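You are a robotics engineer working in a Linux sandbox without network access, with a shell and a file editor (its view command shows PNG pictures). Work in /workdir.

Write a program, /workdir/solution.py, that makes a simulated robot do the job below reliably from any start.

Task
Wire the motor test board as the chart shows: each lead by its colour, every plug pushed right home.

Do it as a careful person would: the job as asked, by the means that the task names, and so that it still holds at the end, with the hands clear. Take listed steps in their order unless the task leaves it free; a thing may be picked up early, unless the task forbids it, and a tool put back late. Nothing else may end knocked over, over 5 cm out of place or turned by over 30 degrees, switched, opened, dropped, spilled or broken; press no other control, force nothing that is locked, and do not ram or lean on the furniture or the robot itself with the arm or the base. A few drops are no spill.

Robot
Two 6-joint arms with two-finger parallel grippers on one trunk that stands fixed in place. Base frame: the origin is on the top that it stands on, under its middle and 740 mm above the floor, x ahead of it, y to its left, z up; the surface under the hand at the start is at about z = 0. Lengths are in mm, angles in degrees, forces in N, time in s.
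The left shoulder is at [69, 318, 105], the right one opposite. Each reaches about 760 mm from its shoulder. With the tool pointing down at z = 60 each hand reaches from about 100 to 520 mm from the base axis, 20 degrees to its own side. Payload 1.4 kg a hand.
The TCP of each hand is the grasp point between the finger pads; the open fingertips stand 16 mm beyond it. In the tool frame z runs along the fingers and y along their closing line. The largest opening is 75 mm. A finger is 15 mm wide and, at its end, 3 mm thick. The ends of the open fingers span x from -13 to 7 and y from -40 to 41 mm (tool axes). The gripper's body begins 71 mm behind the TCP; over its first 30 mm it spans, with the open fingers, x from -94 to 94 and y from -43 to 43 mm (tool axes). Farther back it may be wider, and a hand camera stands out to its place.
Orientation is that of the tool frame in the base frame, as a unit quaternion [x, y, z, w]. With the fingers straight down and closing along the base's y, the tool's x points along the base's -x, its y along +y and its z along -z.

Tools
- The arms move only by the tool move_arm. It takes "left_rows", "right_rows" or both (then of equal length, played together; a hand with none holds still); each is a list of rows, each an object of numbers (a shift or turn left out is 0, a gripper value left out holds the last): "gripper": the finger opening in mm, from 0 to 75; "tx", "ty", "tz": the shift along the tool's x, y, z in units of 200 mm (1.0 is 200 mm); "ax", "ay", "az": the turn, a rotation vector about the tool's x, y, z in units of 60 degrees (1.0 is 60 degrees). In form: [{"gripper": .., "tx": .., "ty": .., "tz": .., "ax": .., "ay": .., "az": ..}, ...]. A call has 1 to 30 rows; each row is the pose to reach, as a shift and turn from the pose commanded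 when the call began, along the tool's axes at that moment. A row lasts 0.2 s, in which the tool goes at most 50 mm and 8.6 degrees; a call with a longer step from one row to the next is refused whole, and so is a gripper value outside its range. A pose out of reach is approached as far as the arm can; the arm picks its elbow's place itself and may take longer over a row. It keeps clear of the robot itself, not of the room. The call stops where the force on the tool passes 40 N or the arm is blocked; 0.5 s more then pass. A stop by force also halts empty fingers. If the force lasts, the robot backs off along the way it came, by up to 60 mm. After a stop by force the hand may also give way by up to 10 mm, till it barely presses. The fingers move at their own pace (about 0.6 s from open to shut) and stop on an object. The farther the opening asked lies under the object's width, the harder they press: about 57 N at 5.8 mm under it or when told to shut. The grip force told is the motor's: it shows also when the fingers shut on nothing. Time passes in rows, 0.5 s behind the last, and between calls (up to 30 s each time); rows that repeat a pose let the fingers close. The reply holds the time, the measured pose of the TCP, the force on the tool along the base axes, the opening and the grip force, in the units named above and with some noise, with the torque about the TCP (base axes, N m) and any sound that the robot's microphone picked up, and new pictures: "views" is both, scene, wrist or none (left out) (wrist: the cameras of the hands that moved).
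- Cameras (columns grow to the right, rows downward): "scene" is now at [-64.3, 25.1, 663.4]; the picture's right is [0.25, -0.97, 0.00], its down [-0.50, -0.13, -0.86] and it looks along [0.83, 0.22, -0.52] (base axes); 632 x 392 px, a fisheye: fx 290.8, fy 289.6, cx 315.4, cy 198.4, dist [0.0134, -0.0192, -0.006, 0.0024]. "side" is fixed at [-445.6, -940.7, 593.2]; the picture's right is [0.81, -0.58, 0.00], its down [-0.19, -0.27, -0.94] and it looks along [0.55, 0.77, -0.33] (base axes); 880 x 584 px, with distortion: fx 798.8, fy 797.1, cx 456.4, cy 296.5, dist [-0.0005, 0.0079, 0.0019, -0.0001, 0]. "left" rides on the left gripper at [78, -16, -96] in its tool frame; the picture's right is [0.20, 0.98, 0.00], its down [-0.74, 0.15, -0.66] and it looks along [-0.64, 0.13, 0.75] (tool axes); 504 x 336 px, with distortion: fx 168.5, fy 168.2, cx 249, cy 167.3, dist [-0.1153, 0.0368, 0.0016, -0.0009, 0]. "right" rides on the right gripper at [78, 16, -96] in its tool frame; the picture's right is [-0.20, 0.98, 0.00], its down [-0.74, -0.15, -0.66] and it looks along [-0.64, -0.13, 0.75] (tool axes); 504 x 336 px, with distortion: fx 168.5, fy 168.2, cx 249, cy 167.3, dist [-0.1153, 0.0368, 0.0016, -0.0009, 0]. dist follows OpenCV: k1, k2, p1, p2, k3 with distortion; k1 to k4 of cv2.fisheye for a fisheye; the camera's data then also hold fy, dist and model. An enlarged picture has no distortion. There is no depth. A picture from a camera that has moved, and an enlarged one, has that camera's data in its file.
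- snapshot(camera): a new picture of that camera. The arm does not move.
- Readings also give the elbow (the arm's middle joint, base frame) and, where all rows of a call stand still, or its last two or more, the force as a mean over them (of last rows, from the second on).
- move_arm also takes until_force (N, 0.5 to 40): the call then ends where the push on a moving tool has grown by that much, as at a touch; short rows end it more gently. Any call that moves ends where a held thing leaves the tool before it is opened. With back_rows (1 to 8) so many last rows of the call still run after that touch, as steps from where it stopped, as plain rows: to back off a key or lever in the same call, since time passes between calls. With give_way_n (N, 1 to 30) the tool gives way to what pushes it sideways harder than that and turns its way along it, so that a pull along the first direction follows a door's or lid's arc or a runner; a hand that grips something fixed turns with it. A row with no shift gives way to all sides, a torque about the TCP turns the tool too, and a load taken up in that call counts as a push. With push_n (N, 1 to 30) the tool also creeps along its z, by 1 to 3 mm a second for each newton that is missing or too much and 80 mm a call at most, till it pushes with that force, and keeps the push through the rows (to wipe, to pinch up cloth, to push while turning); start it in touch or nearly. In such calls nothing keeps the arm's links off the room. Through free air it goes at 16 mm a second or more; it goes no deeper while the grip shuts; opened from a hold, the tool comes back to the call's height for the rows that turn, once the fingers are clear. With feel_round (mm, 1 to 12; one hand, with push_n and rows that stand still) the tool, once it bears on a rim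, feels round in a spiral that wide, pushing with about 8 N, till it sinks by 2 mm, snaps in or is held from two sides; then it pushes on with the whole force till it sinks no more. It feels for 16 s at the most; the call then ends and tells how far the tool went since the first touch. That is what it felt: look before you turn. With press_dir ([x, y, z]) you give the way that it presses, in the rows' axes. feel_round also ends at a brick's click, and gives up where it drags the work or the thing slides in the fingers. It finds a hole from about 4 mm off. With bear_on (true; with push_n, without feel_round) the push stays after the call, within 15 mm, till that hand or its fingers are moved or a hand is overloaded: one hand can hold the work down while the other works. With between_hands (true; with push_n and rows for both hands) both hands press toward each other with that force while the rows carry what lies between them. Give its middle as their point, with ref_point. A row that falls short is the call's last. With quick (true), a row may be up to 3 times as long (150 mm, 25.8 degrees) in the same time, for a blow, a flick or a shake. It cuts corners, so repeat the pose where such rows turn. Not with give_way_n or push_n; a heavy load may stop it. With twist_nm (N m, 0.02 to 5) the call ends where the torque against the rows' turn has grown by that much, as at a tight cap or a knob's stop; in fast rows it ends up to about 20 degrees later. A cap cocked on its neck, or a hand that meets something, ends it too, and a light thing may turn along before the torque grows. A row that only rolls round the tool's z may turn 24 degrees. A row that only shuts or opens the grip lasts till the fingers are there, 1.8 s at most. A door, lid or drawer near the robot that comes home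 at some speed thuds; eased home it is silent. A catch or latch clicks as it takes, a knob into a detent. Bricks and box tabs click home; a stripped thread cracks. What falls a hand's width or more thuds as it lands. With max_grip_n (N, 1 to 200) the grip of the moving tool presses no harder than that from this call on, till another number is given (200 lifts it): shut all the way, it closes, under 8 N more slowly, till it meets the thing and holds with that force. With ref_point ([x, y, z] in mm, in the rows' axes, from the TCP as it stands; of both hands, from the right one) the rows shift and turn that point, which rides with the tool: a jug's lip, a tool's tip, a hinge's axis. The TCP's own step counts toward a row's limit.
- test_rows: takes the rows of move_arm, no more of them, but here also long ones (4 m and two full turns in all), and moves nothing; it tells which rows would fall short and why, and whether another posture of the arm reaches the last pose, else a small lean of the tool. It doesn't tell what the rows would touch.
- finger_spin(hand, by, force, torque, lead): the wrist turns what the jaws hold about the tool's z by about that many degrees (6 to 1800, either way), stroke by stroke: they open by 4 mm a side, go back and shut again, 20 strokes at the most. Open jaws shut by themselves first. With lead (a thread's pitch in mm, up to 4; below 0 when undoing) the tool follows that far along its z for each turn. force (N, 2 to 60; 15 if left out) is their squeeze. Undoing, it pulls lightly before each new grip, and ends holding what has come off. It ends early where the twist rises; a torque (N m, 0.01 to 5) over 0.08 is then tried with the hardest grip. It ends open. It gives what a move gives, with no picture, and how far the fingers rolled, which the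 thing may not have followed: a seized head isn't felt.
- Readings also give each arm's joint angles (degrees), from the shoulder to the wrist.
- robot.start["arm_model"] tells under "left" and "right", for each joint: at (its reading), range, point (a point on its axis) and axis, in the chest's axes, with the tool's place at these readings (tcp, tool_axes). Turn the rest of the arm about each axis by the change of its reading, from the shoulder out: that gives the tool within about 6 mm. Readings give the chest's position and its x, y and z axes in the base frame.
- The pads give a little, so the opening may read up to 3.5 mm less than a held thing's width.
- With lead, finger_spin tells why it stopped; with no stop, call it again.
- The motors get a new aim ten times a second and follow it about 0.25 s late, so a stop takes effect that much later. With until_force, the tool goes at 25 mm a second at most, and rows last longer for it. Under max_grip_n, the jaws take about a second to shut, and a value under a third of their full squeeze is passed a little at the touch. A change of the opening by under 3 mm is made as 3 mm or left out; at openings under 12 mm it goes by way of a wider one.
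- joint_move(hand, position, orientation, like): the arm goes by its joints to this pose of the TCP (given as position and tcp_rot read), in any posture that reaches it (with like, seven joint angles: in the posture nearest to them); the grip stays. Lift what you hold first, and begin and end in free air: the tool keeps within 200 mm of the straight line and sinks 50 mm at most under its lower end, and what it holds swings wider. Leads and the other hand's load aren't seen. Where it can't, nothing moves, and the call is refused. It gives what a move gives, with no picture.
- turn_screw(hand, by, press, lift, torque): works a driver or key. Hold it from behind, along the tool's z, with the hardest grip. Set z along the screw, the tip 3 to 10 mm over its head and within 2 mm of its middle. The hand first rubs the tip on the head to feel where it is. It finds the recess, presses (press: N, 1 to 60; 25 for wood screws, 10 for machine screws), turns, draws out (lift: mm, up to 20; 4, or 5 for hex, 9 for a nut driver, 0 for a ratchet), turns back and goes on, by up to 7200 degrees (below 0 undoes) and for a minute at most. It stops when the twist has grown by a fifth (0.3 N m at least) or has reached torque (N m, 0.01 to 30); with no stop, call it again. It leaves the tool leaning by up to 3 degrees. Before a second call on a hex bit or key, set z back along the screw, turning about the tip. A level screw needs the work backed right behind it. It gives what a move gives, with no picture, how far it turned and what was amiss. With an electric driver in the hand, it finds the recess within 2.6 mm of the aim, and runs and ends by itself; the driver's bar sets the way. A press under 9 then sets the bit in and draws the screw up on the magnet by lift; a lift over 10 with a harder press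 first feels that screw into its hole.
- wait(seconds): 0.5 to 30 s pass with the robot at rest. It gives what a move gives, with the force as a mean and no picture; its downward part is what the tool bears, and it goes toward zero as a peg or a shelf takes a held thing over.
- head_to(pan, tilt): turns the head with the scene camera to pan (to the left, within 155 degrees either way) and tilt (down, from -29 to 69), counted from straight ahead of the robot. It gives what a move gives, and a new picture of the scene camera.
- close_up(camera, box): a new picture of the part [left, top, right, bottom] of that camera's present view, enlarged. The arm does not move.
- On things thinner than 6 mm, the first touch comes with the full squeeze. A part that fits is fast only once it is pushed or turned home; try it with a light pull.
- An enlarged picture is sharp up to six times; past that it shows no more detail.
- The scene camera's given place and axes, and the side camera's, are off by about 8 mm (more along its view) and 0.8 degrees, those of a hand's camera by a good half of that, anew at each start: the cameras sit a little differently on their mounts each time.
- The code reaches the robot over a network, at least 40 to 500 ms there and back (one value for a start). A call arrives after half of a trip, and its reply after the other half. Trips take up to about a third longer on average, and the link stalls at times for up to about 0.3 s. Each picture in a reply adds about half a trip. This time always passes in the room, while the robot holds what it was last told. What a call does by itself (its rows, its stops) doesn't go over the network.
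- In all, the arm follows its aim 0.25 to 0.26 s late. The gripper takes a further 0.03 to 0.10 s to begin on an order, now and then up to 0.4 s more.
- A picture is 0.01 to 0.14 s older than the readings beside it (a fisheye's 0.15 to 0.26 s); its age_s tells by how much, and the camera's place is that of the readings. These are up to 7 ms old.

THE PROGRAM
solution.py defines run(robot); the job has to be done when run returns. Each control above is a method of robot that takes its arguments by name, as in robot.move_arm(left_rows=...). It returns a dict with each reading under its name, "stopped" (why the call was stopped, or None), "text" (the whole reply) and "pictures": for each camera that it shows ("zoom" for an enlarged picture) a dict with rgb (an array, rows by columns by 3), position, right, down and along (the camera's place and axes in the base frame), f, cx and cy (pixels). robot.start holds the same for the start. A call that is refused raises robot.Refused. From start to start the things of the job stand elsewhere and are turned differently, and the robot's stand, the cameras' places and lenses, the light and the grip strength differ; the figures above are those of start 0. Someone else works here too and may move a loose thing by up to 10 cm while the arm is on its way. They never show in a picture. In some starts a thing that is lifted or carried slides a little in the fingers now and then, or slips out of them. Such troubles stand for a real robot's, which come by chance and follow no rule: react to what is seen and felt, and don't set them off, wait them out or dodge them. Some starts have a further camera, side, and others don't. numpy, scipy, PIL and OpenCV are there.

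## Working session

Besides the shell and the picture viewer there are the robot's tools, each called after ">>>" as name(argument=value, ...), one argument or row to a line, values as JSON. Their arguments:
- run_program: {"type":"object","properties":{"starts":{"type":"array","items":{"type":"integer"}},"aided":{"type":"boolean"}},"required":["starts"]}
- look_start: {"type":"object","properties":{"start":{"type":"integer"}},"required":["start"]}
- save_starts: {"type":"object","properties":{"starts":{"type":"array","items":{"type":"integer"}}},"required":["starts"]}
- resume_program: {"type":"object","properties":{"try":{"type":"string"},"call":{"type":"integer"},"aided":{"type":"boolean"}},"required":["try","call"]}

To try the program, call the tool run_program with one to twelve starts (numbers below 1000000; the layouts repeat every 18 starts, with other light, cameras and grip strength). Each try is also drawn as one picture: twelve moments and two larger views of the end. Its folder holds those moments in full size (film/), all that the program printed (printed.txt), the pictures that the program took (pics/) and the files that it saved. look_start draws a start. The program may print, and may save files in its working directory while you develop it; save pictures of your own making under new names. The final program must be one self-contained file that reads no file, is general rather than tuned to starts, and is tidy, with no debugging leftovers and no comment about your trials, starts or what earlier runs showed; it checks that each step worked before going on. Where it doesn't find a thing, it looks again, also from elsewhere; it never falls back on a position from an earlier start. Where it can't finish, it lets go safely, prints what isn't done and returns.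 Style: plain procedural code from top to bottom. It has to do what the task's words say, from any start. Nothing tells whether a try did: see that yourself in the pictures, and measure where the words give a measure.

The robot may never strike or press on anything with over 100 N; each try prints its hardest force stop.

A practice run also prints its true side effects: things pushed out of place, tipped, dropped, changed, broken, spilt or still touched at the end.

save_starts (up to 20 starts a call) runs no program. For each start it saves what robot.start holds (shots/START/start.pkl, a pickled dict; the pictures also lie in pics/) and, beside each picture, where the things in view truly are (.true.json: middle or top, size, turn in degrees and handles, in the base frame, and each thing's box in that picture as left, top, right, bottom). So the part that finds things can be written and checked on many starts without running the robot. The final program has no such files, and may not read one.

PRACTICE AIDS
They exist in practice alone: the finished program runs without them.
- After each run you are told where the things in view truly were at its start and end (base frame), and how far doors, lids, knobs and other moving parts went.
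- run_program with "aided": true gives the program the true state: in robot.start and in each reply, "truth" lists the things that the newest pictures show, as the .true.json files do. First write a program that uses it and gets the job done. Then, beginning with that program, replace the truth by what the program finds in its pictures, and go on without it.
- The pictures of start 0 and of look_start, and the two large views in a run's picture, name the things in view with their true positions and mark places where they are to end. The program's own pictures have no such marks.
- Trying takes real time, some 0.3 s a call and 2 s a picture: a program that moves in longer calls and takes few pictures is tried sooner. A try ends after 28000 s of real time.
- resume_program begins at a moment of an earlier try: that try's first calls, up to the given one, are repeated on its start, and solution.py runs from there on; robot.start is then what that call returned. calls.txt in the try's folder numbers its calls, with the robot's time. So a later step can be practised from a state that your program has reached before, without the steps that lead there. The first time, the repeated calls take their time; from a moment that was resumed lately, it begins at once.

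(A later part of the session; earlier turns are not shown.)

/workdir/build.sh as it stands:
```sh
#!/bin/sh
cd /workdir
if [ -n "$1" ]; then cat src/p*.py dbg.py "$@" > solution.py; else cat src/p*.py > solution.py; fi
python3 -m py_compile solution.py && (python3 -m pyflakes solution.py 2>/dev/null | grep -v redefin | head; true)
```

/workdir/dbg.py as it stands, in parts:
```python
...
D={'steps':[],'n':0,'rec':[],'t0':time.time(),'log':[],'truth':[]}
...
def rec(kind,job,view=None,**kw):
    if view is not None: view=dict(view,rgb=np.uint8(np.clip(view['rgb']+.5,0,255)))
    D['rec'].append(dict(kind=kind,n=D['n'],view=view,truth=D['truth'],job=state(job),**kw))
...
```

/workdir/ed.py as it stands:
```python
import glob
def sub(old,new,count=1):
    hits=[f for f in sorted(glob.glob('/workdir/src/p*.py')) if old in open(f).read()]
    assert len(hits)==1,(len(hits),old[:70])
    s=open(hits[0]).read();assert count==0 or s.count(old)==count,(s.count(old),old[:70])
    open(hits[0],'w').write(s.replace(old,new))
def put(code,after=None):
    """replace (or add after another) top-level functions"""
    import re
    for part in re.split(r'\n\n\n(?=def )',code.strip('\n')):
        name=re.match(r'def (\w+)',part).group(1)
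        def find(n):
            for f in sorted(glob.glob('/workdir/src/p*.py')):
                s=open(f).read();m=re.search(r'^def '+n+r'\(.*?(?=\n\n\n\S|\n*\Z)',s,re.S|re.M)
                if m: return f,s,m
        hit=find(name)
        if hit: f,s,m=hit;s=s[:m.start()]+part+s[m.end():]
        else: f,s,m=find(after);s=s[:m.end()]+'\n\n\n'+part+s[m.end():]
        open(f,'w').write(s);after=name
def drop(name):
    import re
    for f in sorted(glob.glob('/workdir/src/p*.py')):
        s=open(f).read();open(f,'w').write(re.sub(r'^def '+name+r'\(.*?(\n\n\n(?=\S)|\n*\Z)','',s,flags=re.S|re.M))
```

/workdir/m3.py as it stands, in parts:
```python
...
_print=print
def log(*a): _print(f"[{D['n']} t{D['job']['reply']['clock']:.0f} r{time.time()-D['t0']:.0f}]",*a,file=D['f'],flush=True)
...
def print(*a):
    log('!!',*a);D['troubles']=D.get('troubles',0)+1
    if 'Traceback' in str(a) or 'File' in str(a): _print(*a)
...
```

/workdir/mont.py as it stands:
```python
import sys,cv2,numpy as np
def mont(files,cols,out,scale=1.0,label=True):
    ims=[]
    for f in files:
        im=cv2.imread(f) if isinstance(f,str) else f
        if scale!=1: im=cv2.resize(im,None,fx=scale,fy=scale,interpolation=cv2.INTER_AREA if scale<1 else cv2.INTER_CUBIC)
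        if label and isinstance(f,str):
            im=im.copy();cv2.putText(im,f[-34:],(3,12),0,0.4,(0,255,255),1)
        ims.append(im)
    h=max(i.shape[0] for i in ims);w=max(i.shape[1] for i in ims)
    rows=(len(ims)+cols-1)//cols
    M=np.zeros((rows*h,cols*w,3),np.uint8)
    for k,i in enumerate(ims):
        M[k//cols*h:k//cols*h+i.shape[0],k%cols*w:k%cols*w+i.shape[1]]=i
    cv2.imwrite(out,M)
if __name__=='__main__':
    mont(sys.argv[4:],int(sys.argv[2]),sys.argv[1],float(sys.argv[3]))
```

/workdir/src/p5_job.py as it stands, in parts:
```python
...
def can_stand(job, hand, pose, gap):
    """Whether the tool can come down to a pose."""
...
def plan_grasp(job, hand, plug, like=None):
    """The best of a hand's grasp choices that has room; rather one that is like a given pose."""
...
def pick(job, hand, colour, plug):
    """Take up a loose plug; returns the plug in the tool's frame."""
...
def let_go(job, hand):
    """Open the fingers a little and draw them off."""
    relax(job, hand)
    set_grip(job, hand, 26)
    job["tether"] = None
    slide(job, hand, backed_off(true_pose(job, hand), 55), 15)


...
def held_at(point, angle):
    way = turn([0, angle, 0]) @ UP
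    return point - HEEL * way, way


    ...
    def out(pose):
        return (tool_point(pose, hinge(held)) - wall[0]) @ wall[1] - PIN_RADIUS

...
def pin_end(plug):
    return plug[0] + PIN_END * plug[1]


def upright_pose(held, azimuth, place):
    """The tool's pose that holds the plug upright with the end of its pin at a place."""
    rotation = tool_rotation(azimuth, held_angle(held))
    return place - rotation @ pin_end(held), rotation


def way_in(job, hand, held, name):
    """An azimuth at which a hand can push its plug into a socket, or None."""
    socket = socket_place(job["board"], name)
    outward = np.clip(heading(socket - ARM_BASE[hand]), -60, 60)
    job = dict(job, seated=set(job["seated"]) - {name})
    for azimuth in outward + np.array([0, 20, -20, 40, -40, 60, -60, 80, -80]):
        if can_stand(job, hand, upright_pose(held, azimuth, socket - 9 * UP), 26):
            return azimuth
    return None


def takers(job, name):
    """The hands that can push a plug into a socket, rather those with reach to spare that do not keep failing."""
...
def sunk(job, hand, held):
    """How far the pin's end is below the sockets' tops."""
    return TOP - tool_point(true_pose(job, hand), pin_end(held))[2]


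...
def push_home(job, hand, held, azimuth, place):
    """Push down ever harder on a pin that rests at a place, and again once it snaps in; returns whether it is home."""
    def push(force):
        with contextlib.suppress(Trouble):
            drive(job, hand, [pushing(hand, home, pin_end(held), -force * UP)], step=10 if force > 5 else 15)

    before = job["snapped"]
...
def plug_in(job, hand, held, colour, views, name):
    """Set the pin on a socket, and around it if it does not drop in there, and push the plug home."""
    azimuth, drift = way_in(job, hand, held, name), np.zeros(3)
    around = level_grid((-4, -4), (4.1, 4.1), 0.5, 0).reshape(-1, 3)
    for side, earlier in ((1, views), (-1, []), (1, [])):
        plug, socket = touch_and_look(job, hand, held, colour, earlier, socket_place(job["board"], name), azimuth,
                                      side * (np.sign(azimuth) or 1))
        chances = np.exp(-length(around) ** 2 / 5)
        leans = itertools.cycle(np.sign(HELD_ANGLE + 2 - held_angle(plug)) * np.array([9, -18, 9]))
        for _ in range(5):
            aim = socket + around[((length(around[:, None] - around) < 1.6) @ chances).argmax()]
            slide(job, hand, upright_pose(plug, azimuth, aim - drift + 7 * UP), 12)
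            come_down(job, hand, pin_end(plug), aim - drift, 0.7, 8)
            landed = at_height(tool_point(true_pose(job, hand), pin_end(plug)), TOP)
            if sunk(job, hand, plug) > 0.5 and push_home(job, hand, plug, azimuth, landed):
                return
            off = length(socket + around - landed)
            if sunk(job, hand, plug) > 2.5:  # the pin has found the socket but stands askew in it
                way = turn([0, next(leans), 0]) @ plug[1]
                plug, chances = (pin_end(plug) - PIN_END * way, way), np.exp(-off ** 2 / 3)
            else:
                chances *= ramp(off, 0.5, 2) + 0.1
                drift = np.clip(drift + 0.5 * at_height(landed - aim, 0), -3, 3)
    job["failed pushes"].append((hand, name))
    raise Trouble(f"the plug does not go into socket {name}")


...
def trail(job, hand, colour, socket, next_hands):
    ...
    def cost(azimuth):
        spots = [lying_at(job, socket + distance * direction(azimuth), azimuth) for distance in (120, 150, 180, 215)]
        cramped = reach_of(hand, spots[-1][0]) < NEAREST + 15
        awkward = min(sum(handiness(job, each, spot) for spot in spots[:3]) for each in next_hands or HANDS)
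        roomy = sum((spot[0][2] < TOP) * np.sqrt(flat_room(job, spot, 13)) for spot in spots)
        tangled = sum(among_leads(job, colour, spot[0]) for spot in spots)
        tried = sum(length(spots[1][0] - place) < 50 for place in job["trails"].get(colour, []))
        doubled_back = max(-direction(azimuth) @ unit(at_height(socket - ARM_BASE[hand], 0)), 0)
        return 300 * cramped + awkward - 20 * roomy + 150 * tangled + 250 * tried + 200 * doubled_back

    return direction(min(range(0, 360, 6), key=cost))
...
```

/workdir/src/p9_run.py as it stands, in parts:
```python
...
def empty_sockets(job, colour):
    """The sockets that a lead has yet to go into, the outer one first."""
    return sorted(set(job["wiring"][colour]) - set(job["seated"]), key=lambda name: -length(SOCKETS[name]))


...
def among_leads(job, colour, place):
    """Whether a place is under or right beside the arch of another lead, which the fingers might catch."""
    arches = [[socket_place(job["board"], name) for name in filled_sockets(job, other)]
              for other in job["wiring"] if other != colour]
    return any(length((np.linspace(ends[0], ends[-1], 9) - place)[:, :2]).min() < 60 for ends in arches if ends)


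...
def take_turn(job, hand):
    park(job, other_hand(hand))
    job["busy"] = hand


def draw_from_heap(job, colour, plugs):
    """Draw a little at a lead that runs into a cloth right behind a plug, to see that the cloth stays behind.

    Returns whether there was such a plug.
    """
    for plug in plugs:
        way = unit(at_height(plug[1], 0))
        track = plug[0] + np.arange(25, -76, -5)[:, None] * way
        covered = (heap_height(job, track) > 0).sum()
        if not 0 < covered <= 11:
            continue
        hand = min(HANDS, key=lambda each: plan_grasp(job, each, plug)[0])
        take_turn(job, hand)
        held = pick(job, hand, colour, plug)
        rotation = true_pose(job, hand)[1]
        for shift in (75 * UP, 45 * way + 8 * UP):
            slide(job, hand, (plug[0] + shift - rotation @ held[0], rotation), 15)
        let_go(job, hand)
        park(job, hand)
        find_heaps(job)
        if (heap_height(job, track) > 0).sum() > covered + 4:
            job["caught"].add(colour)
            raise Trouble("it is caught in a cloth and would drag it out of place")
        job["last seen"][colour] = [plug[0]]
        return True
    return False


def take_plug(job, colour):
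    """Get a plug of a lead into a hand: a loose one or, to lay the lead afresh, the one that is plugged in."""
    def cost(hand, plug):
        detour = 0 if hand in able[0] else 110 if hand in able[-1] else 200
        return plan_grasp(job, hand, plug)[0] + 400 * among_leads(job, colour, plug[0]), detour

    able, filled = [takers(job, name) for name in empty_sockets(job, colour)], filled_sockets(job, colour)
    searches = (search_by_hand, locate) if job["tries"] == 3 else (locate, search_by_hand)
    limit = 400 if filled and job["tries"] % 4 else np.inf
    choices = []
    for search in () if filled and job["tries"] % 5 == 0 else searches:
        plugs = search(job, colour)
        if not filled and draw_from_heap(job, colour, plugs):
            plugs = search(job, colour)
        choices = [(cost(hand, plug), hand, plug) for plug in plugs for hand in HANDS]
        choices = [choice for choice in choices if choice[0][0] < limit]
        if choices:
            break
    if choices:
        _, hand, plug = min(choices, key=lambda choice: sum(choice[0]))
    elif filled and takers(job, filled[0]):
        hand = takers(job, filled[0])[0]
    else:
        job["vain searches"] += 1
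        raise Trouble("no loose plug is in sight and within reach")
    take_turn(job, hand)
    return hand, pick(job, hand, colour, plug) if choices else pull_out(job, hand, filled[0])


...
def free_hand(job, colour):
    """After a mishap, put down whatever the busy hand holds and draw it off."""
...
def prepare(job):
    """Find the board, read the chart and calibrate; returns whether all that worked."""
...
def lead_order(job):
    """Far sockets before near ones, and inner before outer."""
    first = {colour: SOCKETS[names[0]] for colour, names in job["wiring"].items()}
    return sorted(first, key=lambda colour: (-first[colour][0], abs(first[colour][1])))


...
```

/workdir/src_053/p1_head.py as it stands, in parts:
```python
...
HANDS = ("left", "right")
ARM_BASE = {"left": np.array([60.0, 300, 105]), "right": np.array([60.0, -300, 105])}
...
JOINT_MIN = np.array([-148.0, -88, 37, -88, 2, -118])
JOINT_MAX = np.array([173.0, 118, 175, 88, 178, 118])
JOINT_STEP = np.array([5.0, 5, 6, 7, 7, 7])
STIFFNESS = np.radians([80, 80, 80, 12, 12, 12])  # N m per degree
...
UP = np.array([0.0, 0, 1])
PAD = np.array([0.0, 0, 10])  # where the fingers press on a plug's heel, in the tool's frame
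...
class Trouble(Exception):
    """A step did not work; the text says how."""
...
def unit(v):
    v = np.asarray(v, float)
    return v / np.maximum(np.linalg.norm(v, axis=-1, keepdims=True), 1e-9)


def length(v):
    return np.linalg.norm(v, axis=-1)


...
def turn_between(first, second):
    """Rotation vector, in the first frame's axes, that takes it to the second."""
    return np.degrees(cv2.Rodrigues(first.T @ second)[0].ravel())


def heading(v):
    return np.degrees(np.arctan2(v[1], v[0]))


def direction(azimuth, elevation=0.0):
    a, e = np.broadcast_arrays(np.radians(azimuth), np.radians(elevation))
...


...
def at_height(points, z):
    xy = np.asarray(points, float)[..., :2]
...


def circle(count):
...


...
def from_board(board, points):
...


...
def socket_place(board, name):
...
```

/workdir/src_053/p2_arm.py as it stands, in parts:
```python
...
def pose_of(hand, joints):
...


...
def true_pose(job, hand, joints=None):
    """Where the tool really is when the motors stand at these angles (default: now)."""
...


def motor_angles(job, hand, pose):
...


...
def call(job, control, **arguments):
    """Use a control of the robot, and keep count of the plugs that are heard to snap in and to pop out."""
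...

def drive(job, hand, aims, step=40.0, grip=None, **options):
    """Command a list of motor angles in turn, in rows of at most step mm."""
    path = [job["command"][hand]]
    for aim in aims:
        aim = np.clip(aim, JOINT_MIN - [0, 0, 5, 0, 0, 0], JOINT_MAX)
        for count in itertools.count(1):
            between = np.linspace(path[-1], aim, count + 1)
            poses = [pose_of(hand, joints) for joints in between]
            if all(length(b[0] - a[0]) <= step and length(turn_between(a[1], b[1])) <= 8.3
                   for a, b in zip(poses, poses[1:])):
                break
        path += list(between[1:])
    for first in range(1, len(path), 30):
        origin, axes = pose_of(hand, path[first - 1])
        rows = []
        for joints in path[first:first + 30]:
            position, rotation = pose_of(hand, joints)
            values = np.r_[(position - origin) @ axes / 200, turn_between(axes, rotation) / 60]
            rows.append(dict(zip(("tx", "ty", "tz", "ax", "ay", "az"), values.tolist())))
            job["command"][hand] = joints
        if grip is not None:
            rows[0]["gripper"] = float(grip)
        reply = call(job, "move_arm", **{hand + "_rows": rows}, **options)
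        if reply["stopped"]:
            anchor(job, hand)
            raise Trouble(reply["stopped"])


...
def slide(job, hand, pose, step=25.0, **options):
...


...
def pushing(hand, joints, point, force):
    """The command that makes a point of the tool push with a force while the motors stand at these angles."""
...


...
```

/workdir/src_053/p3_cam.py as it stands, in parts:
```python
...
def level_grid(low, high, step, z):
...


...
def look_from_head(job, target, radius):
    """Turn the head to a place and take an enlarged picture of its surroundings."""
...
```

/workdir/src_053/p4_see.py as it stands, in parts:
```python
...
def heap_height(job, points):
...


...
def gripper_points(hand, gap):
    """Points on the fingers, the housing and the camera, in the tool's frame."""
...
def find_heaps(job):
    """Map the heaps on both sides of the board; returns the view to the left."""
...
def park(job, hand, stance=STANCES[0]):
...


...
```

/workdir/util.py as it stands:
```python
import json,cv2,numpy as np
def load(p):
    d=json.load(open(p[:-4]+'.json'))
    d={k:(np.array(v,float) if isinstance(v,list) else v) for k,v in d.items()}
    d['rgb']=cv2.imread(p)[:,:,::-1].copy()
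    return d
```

```bash
cd /workdir && for f in runs/05[0134]*/log.txt runs/04[67]*/log.txt; do python3 - $f <<'E'
import sys,re
L=open(sys.argv[1]).read().split('\n');c=None;o=[]
for i,l in enumerate(L):
    m=re.search(r'== (\w+) (\[.*?\])',l)
    if m: c=m[1]
    if ' laid ' in l and c=='blue':
        st=next((x for x in L[i:] if ' ste 55' in x or ' laid ' in x and x!=l),'');pl=next((x for x in L[i:] if ' plan ' in x),'')
        m=re.search(r'ste 55 \[\((\[.*?\]), (-?\d+)',st)
        o.append(re.sub(' +',' ',l.split('laid')[1])+'->'+(m[1]+m[2] if m else '?')+' c'+(pl.split('plan')[1].split()[1] if pl else ''))
if o: print(sys.argv[1][5:-8],int(sys.argv[1][5:-8].split('start')[1])%18,*o)
E
done; cat > t20.py <<'E'
from off import *
job,_=pickle.load(open('runs/054_start57/job385.pkl','rb'))
s=socket_place(job['board'],'A')
G=level_grid((0,-600),(800,900),5,0).reshape(-1,3);H=G[heap_height(job,G)>0]
for az in range(60,130,12): print(az,[round(length((H-s-d*direction(az))[:,:2]).min()) for d in (120,150,180,215)])
E
python3 t20.py
```

```text
050_start20 2  [148 260 30]->[171, 215, 5]99 c16
050_start22 4  [158 258 30]->[157, 187, 7]120 c244
050_start29 11  [ 69 256 30]->[81, 205, 5]148 c79
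050_start30 12  [128 263 30]->[151, 245, 5]119 c9
051_start36 0  [ 86 261 30]->[98, 213, 5]134 c44
051_start37 1  [103 263 30]->[123, 249, 5]116 c8
051_start42 6  [150 260 30]->[141, 216, 5]102 c19
051_start45 9  [159 258 30]->[155, 227, 5]106 c13
053_start39 3  [162 257 30]->[77, 99, 20]-136 c32  [116 264 30]->[52, 230, 5]-116 c1  [ 69 257 30]->[69, 281, 5]98 c5  [ 27 235 30]->[33, 218, 5]-160 c1  [ -6 202 30]->[7, 200, 5]-159 c6  [265 99 30]->[236, 125, 5]-47 c263
053_start41 5  [ 96 263 30]->[118, 206, 5]124 c42
053_start49 13  [ 59 253 30]->[61, 204, 8]-44 c-4  [-25 165 30]->[78, 183, 7]-178 c294
053_start51 15  [ 81 260 30]->[103, 204, 5]132 c50
054_start47 11  [ 69 257 30]->[109, 197, 6]134 c89
054_start57 3  [162 257 30]->[197, 265, 5]50 c255  [116 264 30]->[131, 275, 5]63 c0
054_start59 5  [ 96 263 30]->[111, 229, 5]128 c18
046_start0 0  [ 70 257 30]->[126, 194, 6]119 c61
046_start1 1  [ 73 258 30]->[128, 196, 9]117 c21
046_start13 13  [ 60 253 30]->[73, 227, 10]160 c6
046_start9 9  [ 83 260 30]->[107, 233, 5]120 c24
047_start11 11  [ 68 256 30]->[77, 91, 26]180 c-15  [ 27 234 30]->[28, 264, 9]-32 c-5  [ 61 254 30]->[18, 233, 7]-32 c-1  [ 61 254 30]->[-23, 298, 5]61 c207  [-24 167 30]->[12, 216, 7]125 c7  [ 62 254 30]->[-59, 252, 10]-9 c6  [ 9 219 30]->? c
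047_start2 2  [147 261 30]->[189, 272, 5]51 c68
047_start3 3  [162 257 30]->[152, 217, 5]113 c13
047_start5 5  [ 81 260 30]->[61, 233, 5]-104 c2  [ 38 242 30]->[13, 257, 5]155 c1
60 [20, 1, 5, 10]
72 [41, 32, 41, 52]
84 [63, 62, 75, 91]
96 [88, 93, 106, 129]
108 [113, 122, 137, 160]
120 [136, 150, 167, 191]
```

```bash
cd /workdir && cp -r src src_054 && python3 - <<'E'
from ed import *
sub('''def drive(job, hand, aims, step=40.0, grip=None, **options):''','''def as_rows(job, hand, path):
    """The rows that take the present command through a list of motor angles."""
    origin, axes = pose_of(hand, job["command"][hand])
    poses = [pose_of(hand, joints) for joints in path]
    rows = [np.r_[(position - origin) @ axes / 200, turn_between(axes, rotation) / 60] for position, rotation in poses]
    return [dict(zip(("tx", "ty", "tz", "ax", "ay", "az"), row.tolist())) for row in rows]


def would_obey(job, hand, aim):
    """Whether the robot would take a command in full; it cuts one short that leads into its own body."""
    rows = as_rows(job, hand, np.linspace(job["command"][hand], np.clip(aim, *COMMAND_RANGE), 4)[1:])
    return "hand would fall short" not in call(job, "test_rows", **{hand + "_rows": rows})["text"]


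def drive(job, hand, aims, step=40.0, grip=None, **options):''')
sub('''        aim = np.clip(aim, JOINT_MIN - [0, 0, 5, 0, 0, 0], JOINT_MAX)
        for count in itertools.count(1):
            between = np.linspace(path[-1], aim, count + 1)''','''        for count in itertools.count(1):
            between = np.linspace(path[-1], np.clip(aim, *COMMAND_RANGE), count + 1)''')
sub('''        origin, axes = pose_of(hand, path[first - 1])
        rows = []
        for joints in path[first:first + 30]:
            position, rotation = pose_of(hand, joints)
            values = np.r_[(position - origin) @ axes / 200, turn_between(axes, rotation) / 60]
            rows.append(dict(zip(("tx", "ty", "tz", "ax", "ay", "az"), values.tolist())))
            job["command"][hand] = joints
''','''        rows = as_rows(job, hand, path[first:first + 30])
        job["command"][hand] = path[first + len(rows) - 1]
''')
sub('''JOINT_STEP = ''','''COMMAND_RANGE = (JOINT_MIN - [0, 0, 5, 0, 0, 0], JOINT_MAX)
JOINT_STEP = ''')
sub('''    for azimuth in outward + np.array([0, 20, -20, 40, -40, 60, -60, 80, -80]):
        if can_stand(job, hand, upright_pose(held, azimuth, socket - 9 * UP), 26):
            return azimuth
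''','''    for force, aside in itertools.product((20, 14), (0, 20, -20, 40, -40, 60, -60, 80, -80)):
        pose = upright_pose(held, outward + aside, socket - 9 * UP)
        # A push is commanded far beyond the socket, and even that pose has to keep off the arm's base.
        position, rotation = pose_of(hand, pushing(hand, motor_angles(job, hand, pose), pin_end(held), -force * UP))
        off_the_base = length((position + gripper_points(hand, 10) @ rotation.T - ARM_BASE[hand])[:, :2]).min()
        if off_the_base > 59 and can_stand(job, hand, pose, 26):
            return outward + aside
''')
sub('''    def push(force):
        with contextlib.suppress(Trouble):
            drive(job, hand, [pushing(hand, home, pin_end(held), -force * UP)], step=10 if force > 5 else 15)
''','''    def push(most):
        with contextlib.suppress(Trouble):
            for aim in (pushing(hand, home, pin_end(held), -less * UP) for less in range(most, 0, -2)):
                if would_obey(job, hand, aim):
                    drive(job, hand, [aim], step=10 if most > 5 else 15)
                    return
''')
sub('''if sunk(job, hand, plug) > 2.5:  # the pin has''','''if sunk(job, hand, plug) > 1.5:  # the pin has''')
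sub('''        tangled = sum(among_leads(job, colour, spot[0]) for spot in spots)
''','''        tangled = sum(among_leads(job, colour, spot[0]) for spot in spots)
        near_heap = sum(heap_height(job, spot[0] + at_height(70 * circle(16), 0)).any() for spot in spots)
''')
sub('''        return 300 * cramped + awkward - 20 * roomy + 150 * tangled + 250 * tried + 200 * doubled_back
''','''        return 300 * cramped + awkward - 20 * roomy + 150 * tangled + 35 * near_heap + 250 * tried + 200 * doubled_back
''')
sub('''    for plug in plugs:
        way = unit(at_height(plug[1], 0))
        track = plug[0] + np.arange(25, -76, -5)[:, None] * way
        covered = (heap_height(job, track) > 0).sum()
        if not 0 < covered <= 11:
            continue
        hand = min(HANDS, key=lambda each: plan_grasp(job, each, plug)[0])
        take_turn(job, hand)
        held = pick(job, hand, colour, plug)
        rotation = true_pose(job, hand)[1]
        for shift in (75 * UP, 45 * way + 8 * UP):
            slide(job, hand, (plug[0] + shift - rotation @ held[0], rotation), 15)
        let_go(job, hand)
        park(job, hand)
        find_heaps(job)
        if (heap_height(job, track) > 0).sum() > covered + 4:
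            job["caught"].add(colour)
            raise Trouble("it is caught in a cloth and would drag it out of place")
        job["last seen"][colour] = [plug[0]]
        return True
    return False
''','''    def covered(plug):
        return (heap_height(job, plug[0] + np.arange(25, -76, -5)[:, None] * unit(at_height(plug[1], 0))) > 0).sum()

    suspects = [plug for plug in plugs if 0 < covered(plug) <= 11]
    if not suspects:
        return False
    plug = max(suspects, key=covered)
    hand, before = min(HANDS, key=lambda each: plan_grasp(job, each, plug)[0]), covered(plug)
    take_turn(job, hand)
    held = pick(job, hand, colour, plug)
    rotation = true_pose(job, hand)[1]
    for shift in (75 * UP, 45 * unit(at_height(plug[1], 0)) + 8 * UP):
        slide(job, hand, (plug[0] + shift - rotation @ held[0], rotation), 15)
    let_go(job, hand)
    park(job, hand)
    find_heaps(job)
    if covered(plug) > before + 4:
        job["caught"].add(colour)
        raise Trouble("it is caught in a cloth and would drag it out of place")
    job["last seen"][colour] = [plug[0]]
    return True
''')
sub('''    choices = []
    for search in () if filled and job["tries"] % 5 == 0 else searches:
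        plugs = search(job, colour)
''','''    choices = []
    for search in () if filled and job["tries"] % 5 == 0 else searches:
        plugs = search(job, colour)
''')
E
grep -n "vain" src/*.py; sed -n '/^def note_heaps/,/^def ground/p;/^def find_heaps/,/^def raised/p' src/p4_see.py
```

```text
src/p9_run.py:145:        job["vain searches"] += 1
src/p9_run.py:184:    job["tries"] = job["vain searches"] = 0
src/p9_run.py:187:            if colour in job["caught"] or job["vain searches"] == 3 or not empty_sockets(job, colour):
def note_heaps(job, view):
    """Enter wide, strongly coloured things such as cloths in the map of heights (5 mm cells)."""
    grid = level_grid((-100, -1000), (900, 1000), 5, 0)
    hue, saturation, _ = hue_saturation_value(sample(view["rgb"], to_pixel(view, grid)))
    heap = ndimage.binary_opening((saturation > 0.58) & in_picture(view, grid), iterations=3)
    heap = ndimage.binary_fill_holes(ndimage.binary_closing(heap, iterations=3))
    job["heaps"] = np.maximum(job["heaps"], np.minimum(7 * ndimage.distance_transform_edt(heap), 130))


def heap_height(job, points):
    return ndimage.map_coordinates(job["heaps"], np.moveaxis((points[..., :2] + [100, 1000]) / 5, -1, 0), order=1)


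def ground(job, points):
def find_heaps(job):
    """Map the heaps on both sides of the board; returns the view to the left."""
    x, y, _ = job["board"]
    job["heaps"] = np.zeros_like(job["heaps"])
    for place in ([x + 80, y - 420, 0], [x + 130, y + 400, 0]):
        view = look_from_head(job, np.array(place), 380)
        note_heaps(job, view)
    return view


def survey(job):
    """Find what the arms have to keep clear of: the chart, the walls and any heaps on the table."""
    find_chart(job)
    view = find_heaps(job)
    job["walls"] = [table_edge(view, 90, job["board"][1] + 400), table_edge(view, 0, job["board"][0] + 300)]


# ---------------------------------------------------------------- travelling

def raised(job, hand, pose, height, reach=None):
```

```bash
cd /workdir && python3 - <<'E'
from ed import *
sub('''        if not filled and draw_from_heap(job, colour, plugs):
            plugs = search(job, colour)
''','''        for _ in range(2):
            if not filled and draw_from_heap(job, colour, plugs):
                plugs = search(job, colour)
''')
sub('''    if choices:
        _, hand, plug = min(choices, key=lambda choice: sum(choice[0]))
    elif''','''    job["setbacks"] += not choices
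    if choices:
        _, hand, plug = min(choices, key=lambda choice: sum(choice[0]))
    elif''')
sub('''        job["vain searches"] += 1
''','')
sub('''job["tries"] = job["vain searches"] = 0''','''job["tries"] = job["setbacks"] = 0''')
sub('''job["vain searches"] == 3''','''job["setbacks"] == 5''')
E
cat > m13.py <<'E'
# only the cloth test on green
def main(job):
    D['job']=job;D['f']=open('log.txt','w');D['c']='green'
    prepare(job);job['tries']=job['setbacks']=0
    for k in range(4):
        try:
            job['tries']+=1;hand,held=take_plug(job,'green');_print('FREE');break
        except Trouble as t:
            _print(t);free_hand(job,'green')
            if job['caught']: break
    h='left';log('obey',would_obey(job,h,job['command'][h]+1),would_obey(job,h,np.array([14,-40,150,60,89,0.])))
    rec('end',job,look_from_head(job,from_board(job['board'],[80,-420,0]),200))
E
grep -n "def \(move_arm\|wait\|joint_move\)" mock.py; sed -i 's/if odd and control not in(.close_up.,/if odd and (control!="test_rows" or "would fall" in str(odd) or D.setdefault("tr",D["n"])==D["n"]) and control not in("close_up",/' dbg.py; grep -n test_rows dbg.py; ./build.sh m3.py m13.py; awk 'length>120' src/*.py
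```

```text
10:    def move_arm(s,left_rows=None,right_rows=None,**k):
15:    def joint_move(s,hand,position,orientation,like): s.put(hand,position,Rotation.from_quat(orientation).as_matrix());return s.rep()
16:    def wait(s,**k): return s.rep()
15:    if odd and (control!="test_rows" or "would fall" in str(odd) or D.setdefault("tr",D["n"])==D["n"]) and control not in("close_up",'head_to','snapshot'): log('   >>',odd,[f.name for f in traceback.extract_stack()[-7:-1] if f.name not in('g','drive','move')] if odd!=['heard: snap'] else '')
```

>>> run_program(
  starts=[7,44,10,14,16,17,22,37],
  aided=true,
)

```text
start 7: the program ran to its end; ended at 143 s after 107 calls; force stops 0; side effects: none; picture: runs/055_start7/film.png
truly, at the start (base frame, mm): red lead middle [185.0, 653.0, 3.0]; red plug middle [148.0, 577.0, 6.0], turned -12.0 degrees; red plug middle [189.0, 568.0, 6.0], turned 169.0 degrees; black lead middle [329.0, 645.0, 3.0]; black plug middle [287.0, 572.0, 6.0], turned -16.0 degrees; black plug middle [327.0, 561.0, 6.0], turned 165.0 degrees; blue lead middle [476.0, 570.0, 3.0]; blue plug middle [459.0, 506.0, 6.0], turned -28.0 degrees; blue plug middle [497.0, 486.0, 6.0], turned 153.0 degrees; yellow lead middle [564.0, 648.0, 3.0]; yellow plug middle [499.0, 594.0, 6.0], turned -24.0 degrees; yellow plug middle [533.0, 570.0, 6.0], turned 145.0 degrees; green lead middle [372.0, -342.0, 4.0]; green plug middle [369.0, -258.0, 7.0], turned -60.0 degrees; green plug middle [410.0, -265.0, 6.0], turned 166.0 degrees; white lead middle [438.0, -417.0, 3.0]
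truly, at the end (base frame, mm): red lead middle [185.0, 653.0, 3.0]; red plug middle [148.0, 577.0, 6.0], turned -12.0 degrees; red plug middle [189.0, 568.0, 6.0], turned 169.0 degrees; black lead middle [329.0, 645.0, 3.0]; black plug middle [287.0, 572.0, 6.0], turned -16.0 degrees; black plug middle [327.0, 561.0, 6.0], turned 165.0 degrees; blue lead middle [476.0, 570.0, 3.0]; blue plug middle [459.0, 506.0, 6.0], turned -28.0 degrees; blue plug middle [497.0, 486.0, 6.0], turned 153.0 degrees; yellow lead middle [564.0, 648.0, 3.0]; yellow plug middle [499.0, 594.0, 6.0], turned -24.0 degrees; yellow plug middle [533.0, 570.0, 6.0], turned 145.0 degrees; green lead middle [374.0, -310.0, 4.0]; green plug middle [373.0, -215.0, 8.0], turned -42.0 degrees; green plug middle [423.0, -250.0, 6.0], turned 164.0 degrees; white lead middle [438.0, -417.0, 3.0]
it is caught in a cloth and would drag it out of place

start 44: the program ran to its end; ended at 204 s after 141 calls; force stops 0; side effects: none; picture: runs/055_start44/film.png
truly, at the start (base frame, mm): red lead middle [198.0, 600.0, 3.0]; red plug middle [148.0, 531.0, 6.0], turned -22.0 degrees; red plug middle [187.0, 516.0, 6.0], turned 159.0 degrees; black lead middle [396.0, 502.0, 3.0]; black plug middle [333.0, 446.0, 6.0], turned -34.0 degrees; black plug middle [368.0, 423.0, 6.0], turned 147.0 degrees; blue lead middle [543.0, 522.0, 3.0]; blue plug middle [494.0, 453.0, 6.0], turned -22.0 degrees; blue plug middle [533.0, 438.0, 6.0], turned 159.0 degrees; yellow lead middle [508.0, 610.0, 3.0]; yellow plug middle [454.0, 546.0, 6.0], turned -26.0 degrees; yellow plug middle [492.0, 527.0, 6.0], turned 155.0 degrees; green lead middle [404.0, -451.0, 4.0]; green plug middle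 [427.0, -371.0, 7.0], turned -99.0 degrees; green plug middle [466.0, -392.0, 6.0], turned 149.0 degrees; white lead middle [419.0, -383.0, 3.0]
truly, at the end (base frame, mm): red lead middle [198.0, 600.0, 3.0]; red plug middle [148.0, 531.0, 6.0], turned -22.0 degrees; red plug middle [187.0, 516.0, 6.0], turned 159.0 degrees; black lead middle [396.0, 502.0, 3.0]; black plug middle [333.0, 446.0, 6.0], turned -34.0 degrees; black plug middle [368.0, 423.0, 6.0], turned 147.0 degrees; blue lead middle [543.0, 522.0, 3.0]; blue plug middle [494.0, 453.0, 6.0], turned -22.0 degrees; blue plug middle [533.0, 438.0, 6.0], turned 159.0 degrees; yellow lead middle [508.0, 610.0, 3.0]; yellow plug middle [454.0, 546.0, 6.0], turned -26.0 degrees; yellow plug middle [492.0, 527.0, 6.0], turned 155.0 degrees; green lead middle [418.0, -408.0, 6.0]; green plug middle [450.0, -329.0, 11.0], turned -102.0 degrees; green plug middle [458.0, -342.0, 6.0], turned -23.0 degrees; white lead middle [420.0, -384.0, 3.0]
it is caught in a cloth and would drag it out of place

start 10: the program ran to its end; ended at 186 s after 109 calls; force stops 0; side effects: none; picture: runs/055_start10/film.png
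truly, at the start (base frame, mm): red lead middle [122.0, 686.0, 3.0]; red plug middle [103.0, 604.0, 6.0], turned 1.0 degrees; red plug middle [145.0, 605.0, 6.0], turned -178.0 degrees; black lead middle [267.0, 716.0, 3.0]; black plug middle [238.0, 636.0, 6.0], turned -7.0 degrees; black plug middle [280.0, 632.0, 6.0], turned 175.0 degrees; blue lead middle [370.0, 630.0, 3.0]; blue plug middle [317.0, 564.0, 6.0], turned -25.0 degrees; blue plug middle [355.0, 547.0, 6.0], turned 156.0 degrees; yellow lead middle [451.0, 638.0, 3.0]; yellow plug middle [424.0, 558.0, 6.0], turned -5.0 degrees; yellow plug middle [465.0, 555.0, 6.0], turned 176.0 degrees; green lead middle [430.0, -394.0, 4.0]; green plug middle [423.0, -307.0, 8.0], turned -59.0 degrees; green plug middle [471.0, -322.0, 6.0], turned 166.0 degrees; white lead middle [587.0, -361.0, 3.0]
truly, at the end (base frame, mm): red lead middle [122.0, 686.0, 3.0]; red plug middle [103.0, 604.0, 6.0], turned 1.0 degrees; red plug middle [145.0, 605.0, 6.0], turned -178.0 degrees; black lead middle [267.0, 716.0, 3.0]; black plug middle [238.0, 636.0, 6.0], turned -7.0 degrees; black plug middle [280.0, 632.0, 6.0], turned 175.0 degrees; blue lead middle [370.0, 630.0, 3.0]; blue plug middle [317.0, 564.0, 6.0], turned -25.0 degrees; blue plug middle [355.0, 547.0, 6.0], turned 156.0 degrees; yellow lead middle [451.0, 638.0, 3.0]; yellow plug middle [424.0, 558.0, 6.0], turned -5.0 degrees; yellow plug middle [465.0, 555.0, 6.0], turned 176.0 degrees; green lead middle [421.0, -368.0, 11.0]; green plug middle [418.0, -265.0, 12.0], turned -99.0 degrees; green plug middle [475.0, -321.0, 6.0], turned 166.0 degrees; white lead middle [587.0, -361.0, 3.0]
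it is caught in a cloth and would drag it out of place

start 14: the program ran to its end; ended at 133 s after 106 calls; force stops 0; side effects: none; picture: runs/055_start14/film.png
truly, at the start (base frame, mm): red lead middle [251.0, 738.0, 3.0]; red plug middle [218.0, 660.0, 6.0], turned -9.0 degrees; red plug middle [259.0, 654.0, 6.0], turned 172.0 degrees; black lead middle [336.0, 682.0, 3.0]; black plug middle [318.0, 601.0, 6.0], turned -2.0 degrees; black plug middle [360.0, 599.0, 6.0], turned 179.0 degrees; blue lead middle [409.0, 765.0, 3.0]; blue plug middle [369.0, 691.0, 6.0], turned -14.0 degrees; blue plug middle [410.0, 681.0, 6.0], turned 167.0 degrees; yellow lead middle [551.0, 766.0, 3.0]; yellow plug middle [507.0, 694.0, 6.0], turned -17.0 degrees; yellow plug middle [548.0, 682.0, 6.0], turned 164.0 degrees; green lead middle [385.0, -259.0, 3.0]; green plug middle [397.0, -177.0, 7.0], turned -89.0 degrees; green plug middle [437.0, -191.0, 6.0], turned -25.0 degrees; white lead middle [558.0, -299.0, 3.0]
truly, at the end (base frame, mm): red lead middle [251.0, 738.0, 3.0]; red plug middle [218.0, 660.0, 6.0], turned -9.0 degrees; red plug middle [259.0, 654.0, 6.0], turned 172.0 degrees; black lead middle [336.0, 682.0, 3.0]; black plug middle [318.0, 601.0, 6.0], turned -2.0 degrees; black plug middle [360.0, 599.0, 6.0], turned 179.0 degrees; blue lead middle [409.0, 765.0, 3.0]; blue plug middle [369.0, 691.0, 6.0], turned -14.0 degrees; blue plug middle [410.0, 681.0, 6.0], turned 167.0 degrees; yellow lead middle [551.0, 766.0, 3.0]; yellow plug middle [507.0, 694.0, 6.0], turned -17.0 degrees; yellow plug middle [548.0, 682.0, 6.0], turned 164.0 degrees; green lead middle [406.0, -230.0, 6.0]; green plug middle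 [427.0, -140.0, 9.0], turned -69.0 degrees; green plug middle [455.0, -175.0, 6.0], turned 161.0 degrees; white lead middle [558.0, -299.0, 3.0]
it is caught in a cloth and would drag it out of place

start 16: the program ran to its end; ended at 145 s after 108 calls; force stops 0; side effects: none; picture: runs/055_start16/film.png
truly, at the start (base frame, mm): red lead middle [146.0, 707.0, 4.0]; red plug middle [117.0, 626.0, 6.0], turned 173.0 degrees; red plug middle [159.0, 624.0, 6.0], turned 177.0 degrees; black lead middle [203.0, 699.0, 3.0]; black plug middle [230.0, 619.0, 6.0], turned -140.0 degrees; black plug middle [266.0, 642.0, 6.0], turned -147.0 degrees; blue lead middle [383.0, 635.0, 3.0]; blue plug middle [329.0, 571.0, 6.0], turned -26.0 degrees; blue plug middle [367.0, 553.0, 6.0], turned 155.0 degrees; yellow lead middle [495.0, 581.0, 3.0]; yellow plug middle [485.0, 497.0, 6.0], turned 7.0 degrees; yellow plug middle [527.0, 503.0, 6.0], turned -172.0 degrees; green lead middle [367.0, -369.0, 3.0]; green plug middle [375.0, -285.0, 7.0], turned -70.0 degrees; green plug middle [415.0, -300.0, 6.0], turned 159.0 degrees; white lead middle [552.0, -370.0, 3.0]
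truly, at the end (base frame, mm): red lead middle [146.0, 707.0, 4.0]; red plug middle [117.0, 626.0, 6.0], turned 173.0 degrees; red plug middle [159.0, 624.0, 6.0], turned 177.0 degrees; black lead middle [203.0, 699.0, 3.0]; black plug middle [230.0, 619.0, 6.0], turned -140.0 degrees; black plug middle [266.0, 642.0, 6.0], turned -147.0 degrees; blue lead middle [383.0, 635.0, 3.0]; blue plug middle [329.0, 571.0, 6.0], turned -26.0 degrees; blue plug middle [367.0, 553.0, 6.0], turned 155.0 degrees; yellow lead middle [495.0, 581.0, 3.0]; yellow plug middle [485.0, 497.0, 6.0], turned 7.0 degrees; yellow plug middle [527.0, 503.0, 6.0], turned -172.0 degrees; green lead middle [361.0, -341.0, 6.0]; green plug middle [381.0, -245.0, 9.0], turned -80.0 degrees; green plug middle [419.0, -298.0, 6.0], turned 159.0 degrees; white lead middle [552.0, -370.0, 3.0]
it is caught in a cloth and would drag it out of place

start 17: the program ran to its end; ended at 181 s after 111 calls; force stops 0; side effects: none; picture: runs/055_start17/film.png
truly, at the start (base frame, mm): red lead middle [190.0, 789.0, 3.0]; red plug middle [195.0, 705.0, 6.0], turned 17.0 degrees; red plug middle [235.0, 718.0, 6.0], turned -162.0 degrees; black lead middle [306.0, 782.0, 3.0]; black plug middle [281.0, 701.0, 6.0], turned -4.0 degrees; black plug middle [323.0, 699.0, 6.0], turned 178.0 degrees; blue lead middle [371.0, 806.0, 3.0]; blue plug middle [358.0, 723.0, 6.0], turned 5.0 degrees; blue plug middle [400.0, 727.0, 6.0], turned -174.0 degrees; yellow lead middle [417.0, 709.0, 3.0]; yellow plug middle [403.0, 625.0, 6.0], turned 35.0 degrees; yellow plug middle [438.0, 649.0, 6.0], turned -144.0 degrees; green lead middle [395.0, -247.0, 4.0]; green plug middle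 [380.0, -164.0, 7.0], turned -62.0 degrees; green plug middle [422.0, -167.0, 6.0], turned 177.0 degrees; white lead middle [553.0, -343.0, 3.0]
truly, at the end (base frame, mm): red lead middle [190.0, 789.0, 3.0]; red plug middle [195.0, 705.0, 6.0], turned 17.0 degrees; red plug middle [235.0, 718.0, 6.0], turned -162.0 degrees; black lead middle [306.0, 782.0, 3.0]; black plug middle [281.0, 701.0, 6.0], turned -4.0 degrees; black plug middle [323.0, 699.0, 6.0], turned 178.0 degrees; blue lead middle [371.0, 806.0, 3.0]; blue plug middle [358.0, 723.0, 6.0], turned 5.0 degrees; blue plug middle [400.0, 727.0, 6.0], turned -174.0 degrees; yellow lead middle [417.0, 709.0, 3.0]; yellow plug middle [403.0, 625.0, 6.0], turned 35.0 degrees; yellow plug middle [438.0, 649.0, 6.0], turned -144.0 degrees; green lead middle [393.0, -211.0, 5.0]; green plug middle [382.0, -117.0, 9.0], turned -45.0 degrees; green plug middle [435.0, -147.0, 6.0], turned 172.0 degrees; white lead middle [553.0, -343.0, 3.0]
it is caught in a cloth and would drag it out of place

start 22: the program ran to its end; ended at 163 s after 107 calls; force stops 0; side effects: none; picture: runs/055_start22/film.png
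truly, at the start (base frame, mm): red lead middle [209.0, 629.0, 3.0]; red plug middle [157.0, 562.0, 6.0], turned -24.0 degrees; red plug middle [195.0, 545.0, 6.0], turned 157.0 degrees; black lead middle [292.0, 651.0, 3.0]; black plug middle [277.0, 568.0, 6.0], turned 3.0 degrees; black plug middle [320.0, 571.0, 6.0], turned -173.0 degrees; blue lead middle [287.0, 553.0, 3.0]; blue plug middle [317.0, 474.0, 6.0], turned 34.0 degrees; blue plug middle [351.0, 498.0, 6.0], turned -144.0 degrees; yellow lead middle [547.0, 502.0, 3.0]; yellow plug middle [532.0, 419.0, 6.0], turned 4.0 degrees; yellow plug middle [574.0, 422.0, 6.0], turned -175.0 degrees; green lead middle [376.0, -387.0, 3.0]; green plug middle [377.0, -304.0, 7.0], turned -57.0 degrees; green plug middle [420.0, -313.0, 6.0], turned 165.0 degrees; white lead middle [590.0, -499.0, 3.0]
truly, at the end (base frame, mm): red lead middle [209.0, 629.0, 3.0]; red plug middle [157.0, 562.0, 6.0], turned -24.0 degrees; red plug middle [195.0, 545.0, 6.0], turned 157.0 degrees; black lead middle [292.0, 651.0, 3.0]; black plug middle [277.0, 568.0, 6.0], turned 3.0 degrees; black plug middle [320.0, 571.0, 6.0], turned -173.0 degrees; blue lead middle [287.0, 553.0, 3.0]; blue plug middle [317.0, 474.0, 6.0], turned 34.0 degrees; blue plug middle [351.0, 498.0, 6.0], turned -144.0 degrees; yellow lead middle [547.0, 502.0, 3.0]; yellow plug middle [532.0, 419.0, 6.0], turned 4.0 degrees; yellow plug middle [574.0, 422.0, 6.0], turned -175.0 degrees; green lead middle [383.0, -362.0, 3.0]; green plug middle [390.0, -268.0, 7.0], turned -53.0 degrees; green plug middle [430.0, -304.0, 6.0], turned 168.0 degrees; white lead middle [590.0, -499.0, 3.0]
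it is caught in a cloth and would drag it out of place

start 37: the program ran to its end; ended at 239 s after 148 calls; force stops 0; side effects: patch green a is still touched; picture: runs/055_start37/film.png
truly, at the start (base frame, mm): red lead middle [21.0, 741.0, 3.0]; red plug middle [48.0, 661.0, 6.0], turned 32.0 degrees; red plug middle [83.0, 684.0, 6.0], turned -147.0 degrees; black lead middle [271.0, 739.0, 3.0]; black plug middle [241.0, 660.0, 6.0], turned -7.0 degrees; black plug middle [283.0, 655.0, 6.0], turned 175.0 degrees; blue lead middle [354.0, 688.0, 3.0]; blue plug middle [352.0, 603.0, 6.0], turned 12.0 degrees; blue plug middle [393.0, 613.0, 6.0], turned -167.0 degrees; yellow lead middle [489.0, 766.0, 3.0]; yellow plug middle [452.0, 690.0, 6.0], turned -13.0 degrees; yellow plug middle [493.0, 682.0, 6.0], turned 168.0 degrees; green lead middle [352.0, -252.0, 3.0]; green plug middle [336.0, -169.0, 6.0], turned 177.0 degrees; green plug middle [378.0, -172.0, 6.0], turned -4.0 degrees; white lead middle [612.0, -326.0, 3.0]
truly, at the end (base frame, mm): red lead middle [21.0, 741.0, 3.0]; red plug middle [48.0, 661.0, 6.0], turned 32.0 degrees; red plug middle [83.0, 684.0, 6.0], turned -147.0 degrees; black lead middle [271.0, 739.0, 3.0]; black plug middle [241.0, 660.0, 6.0], turned -7.0 degrees; black plug middle [283.0, 655.0, 6.0], turned 175.0 degrees; blue lead middle [354.0, 688.0, 3.0]; blue plug middle [352.0, 603.0, 6.0], turned 12.0 degrees; blue plug middle [393.0, 613.0, 6.0], turned -167.0 degrees; yellow lead middle [489.0, 766.0, 3.0]; yellow plug middle [452.0, 690.0, 6.0], turned -13.0 degrees; yellow plug middle [493.0, 682.0, 6.0], turned 168.0 degrees; green lead middle [323.0, -191.0, 15.0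]; green plug middle [351.0, -113.0, 48.0], turned 128.0 degrees; green plug middle [398.0, -146.0, 6.0], turned 142.0 degrees; white lead middle [612.0, -326.0, 3.0]
FREE
```

```bash
cd /workdir; grep -h "obey\|>>" runs/055_start7/log.txt | cut -c1-330; python3 ev.py 055 | tail -3; grep -c picked runs/055*/log.txt | tr '\n' ' '
sed -i 's/^    def wait(s,\*\*k): return s.rep()/&\n    test_rows=wait/' mock.py
cat > t21.py <<'E'
from off import *
job0,_=pickle.load(open('runs/053_start41/job75.pkl','rb'))
boards=pickle.load(open('boards.pkl','rb'))
for i in (0,1,2,3,5,6,9,11,12,13,15):
    b=np.array(boards[i],float)-[8,0,0];out=[]
    job=dict(job0,board=b,heaps=np.zeros((200,400)),walls=[],chart=None,shift=dict.fromkeys(HANDS,np.zeros(3)),offset=dict.fromkeys(HANDS,np.zeros(6)));job['failed pushes']=[];job['seated']={}
    for c in lead_order(job):
        for n in empty_sockets(job,c):
            T=takers(job,n);s=''
            for h in T:
                o=heading(socket_place(b,n)-ARM_BASE[h]);A=[way_in(job,h,held_at(PAD,a),n) for a in (12,20,28,35)]
                A=['-' if a is None else round(a-o) for a in A]
                s+=h[0]+(','.join(map(str,A)) if any(a=='-' or abs(a)>25 for a in A) else '')
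            out.append(f'{n[:1]+n[5:6]}:{s}');job['seated'][n]=c
    print(i,*out)
E
OMP_NUM_THREADS=1 python3 t21.py
```

```text
[104 t141 r143]    >> ['every row is in reach'] ['_run_module_as_main', '_run_code', '<module>', 'run', 'main', 'would_obey']
[105 t141 r144] obey True False

# 055_start7

runs/055_start10/log.txt:1 runs/055_start14/log.txt:1 runs/055_start16/log.txt:1 runs/055_start17/log.txt:1 runs/055_start22/log.txt:1 runs/055_start37/log.txt:3 runs/055_start44/log.txt:2 runs/055_start7/log.txt:1 0 B:l 2:l C:l 3:l A:l 1:l D:l 4:l FO:lr P:l BR:l20,20,40,40 FI:l
1 B:l 2:l C:l 3:l A:l 1:l D:l 4:l FO:lr P:l BR:l40,40,40,60 FI:l0,20,20,40
2 B:l 2:lr C:rl 3:lr A:l 1:l D:r 4:rl FO:rl P:lr BR:l FI:lr
3 B:l-,0,0,0r-,0,0,0 2:lr C:r 3:rl A:l 1:l D:r 4:r FO:rl P:rl BR:lr FI:rl
5 B:l 2:l C:l 3:l A:l 1:l D:l 4:l FO:lr P:l0,0,20,40 BR: FI:l20,40,40,40
6 B:r-,0,0,0l-,0,0,0 2:rl C:r 3:r A:l 1:lr D:r 4:r FO:r P:rl BR:lr FI:rl
9 B:l-,0,0,0 2:lr C:r 3:rl A:l 1:l D:r 4:r FO:rl P:rl BR:lr FI:rl
11 B:l 2:l C:l 3:l A:l 1:l0,0,0,-40 D:l 4:l FO:l20,20,40,40 P:l0,20,20,40 BR:l40,40,60,60 FI:l40,40,60,60
12 B:l 2:l C:l 3:l A:l 1:l D:l 4:l0,0,0,40r FO:lr P:l BR:l40,40,60,60 FI:lr
13 B:l 2:l C:l 3:l A:l 1:l0,0,0,-40 D:l 4:l FO:l20,40,40,40 P:l0,20,40,40 BR:l40,40,60,60 FI:l40,60,80,-
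15 B:l 2:l C:l 3:l A:l 1:l D:l 4:l FO:l P:l BR:l20,40,40,40 FI:l0,20,20,40
```

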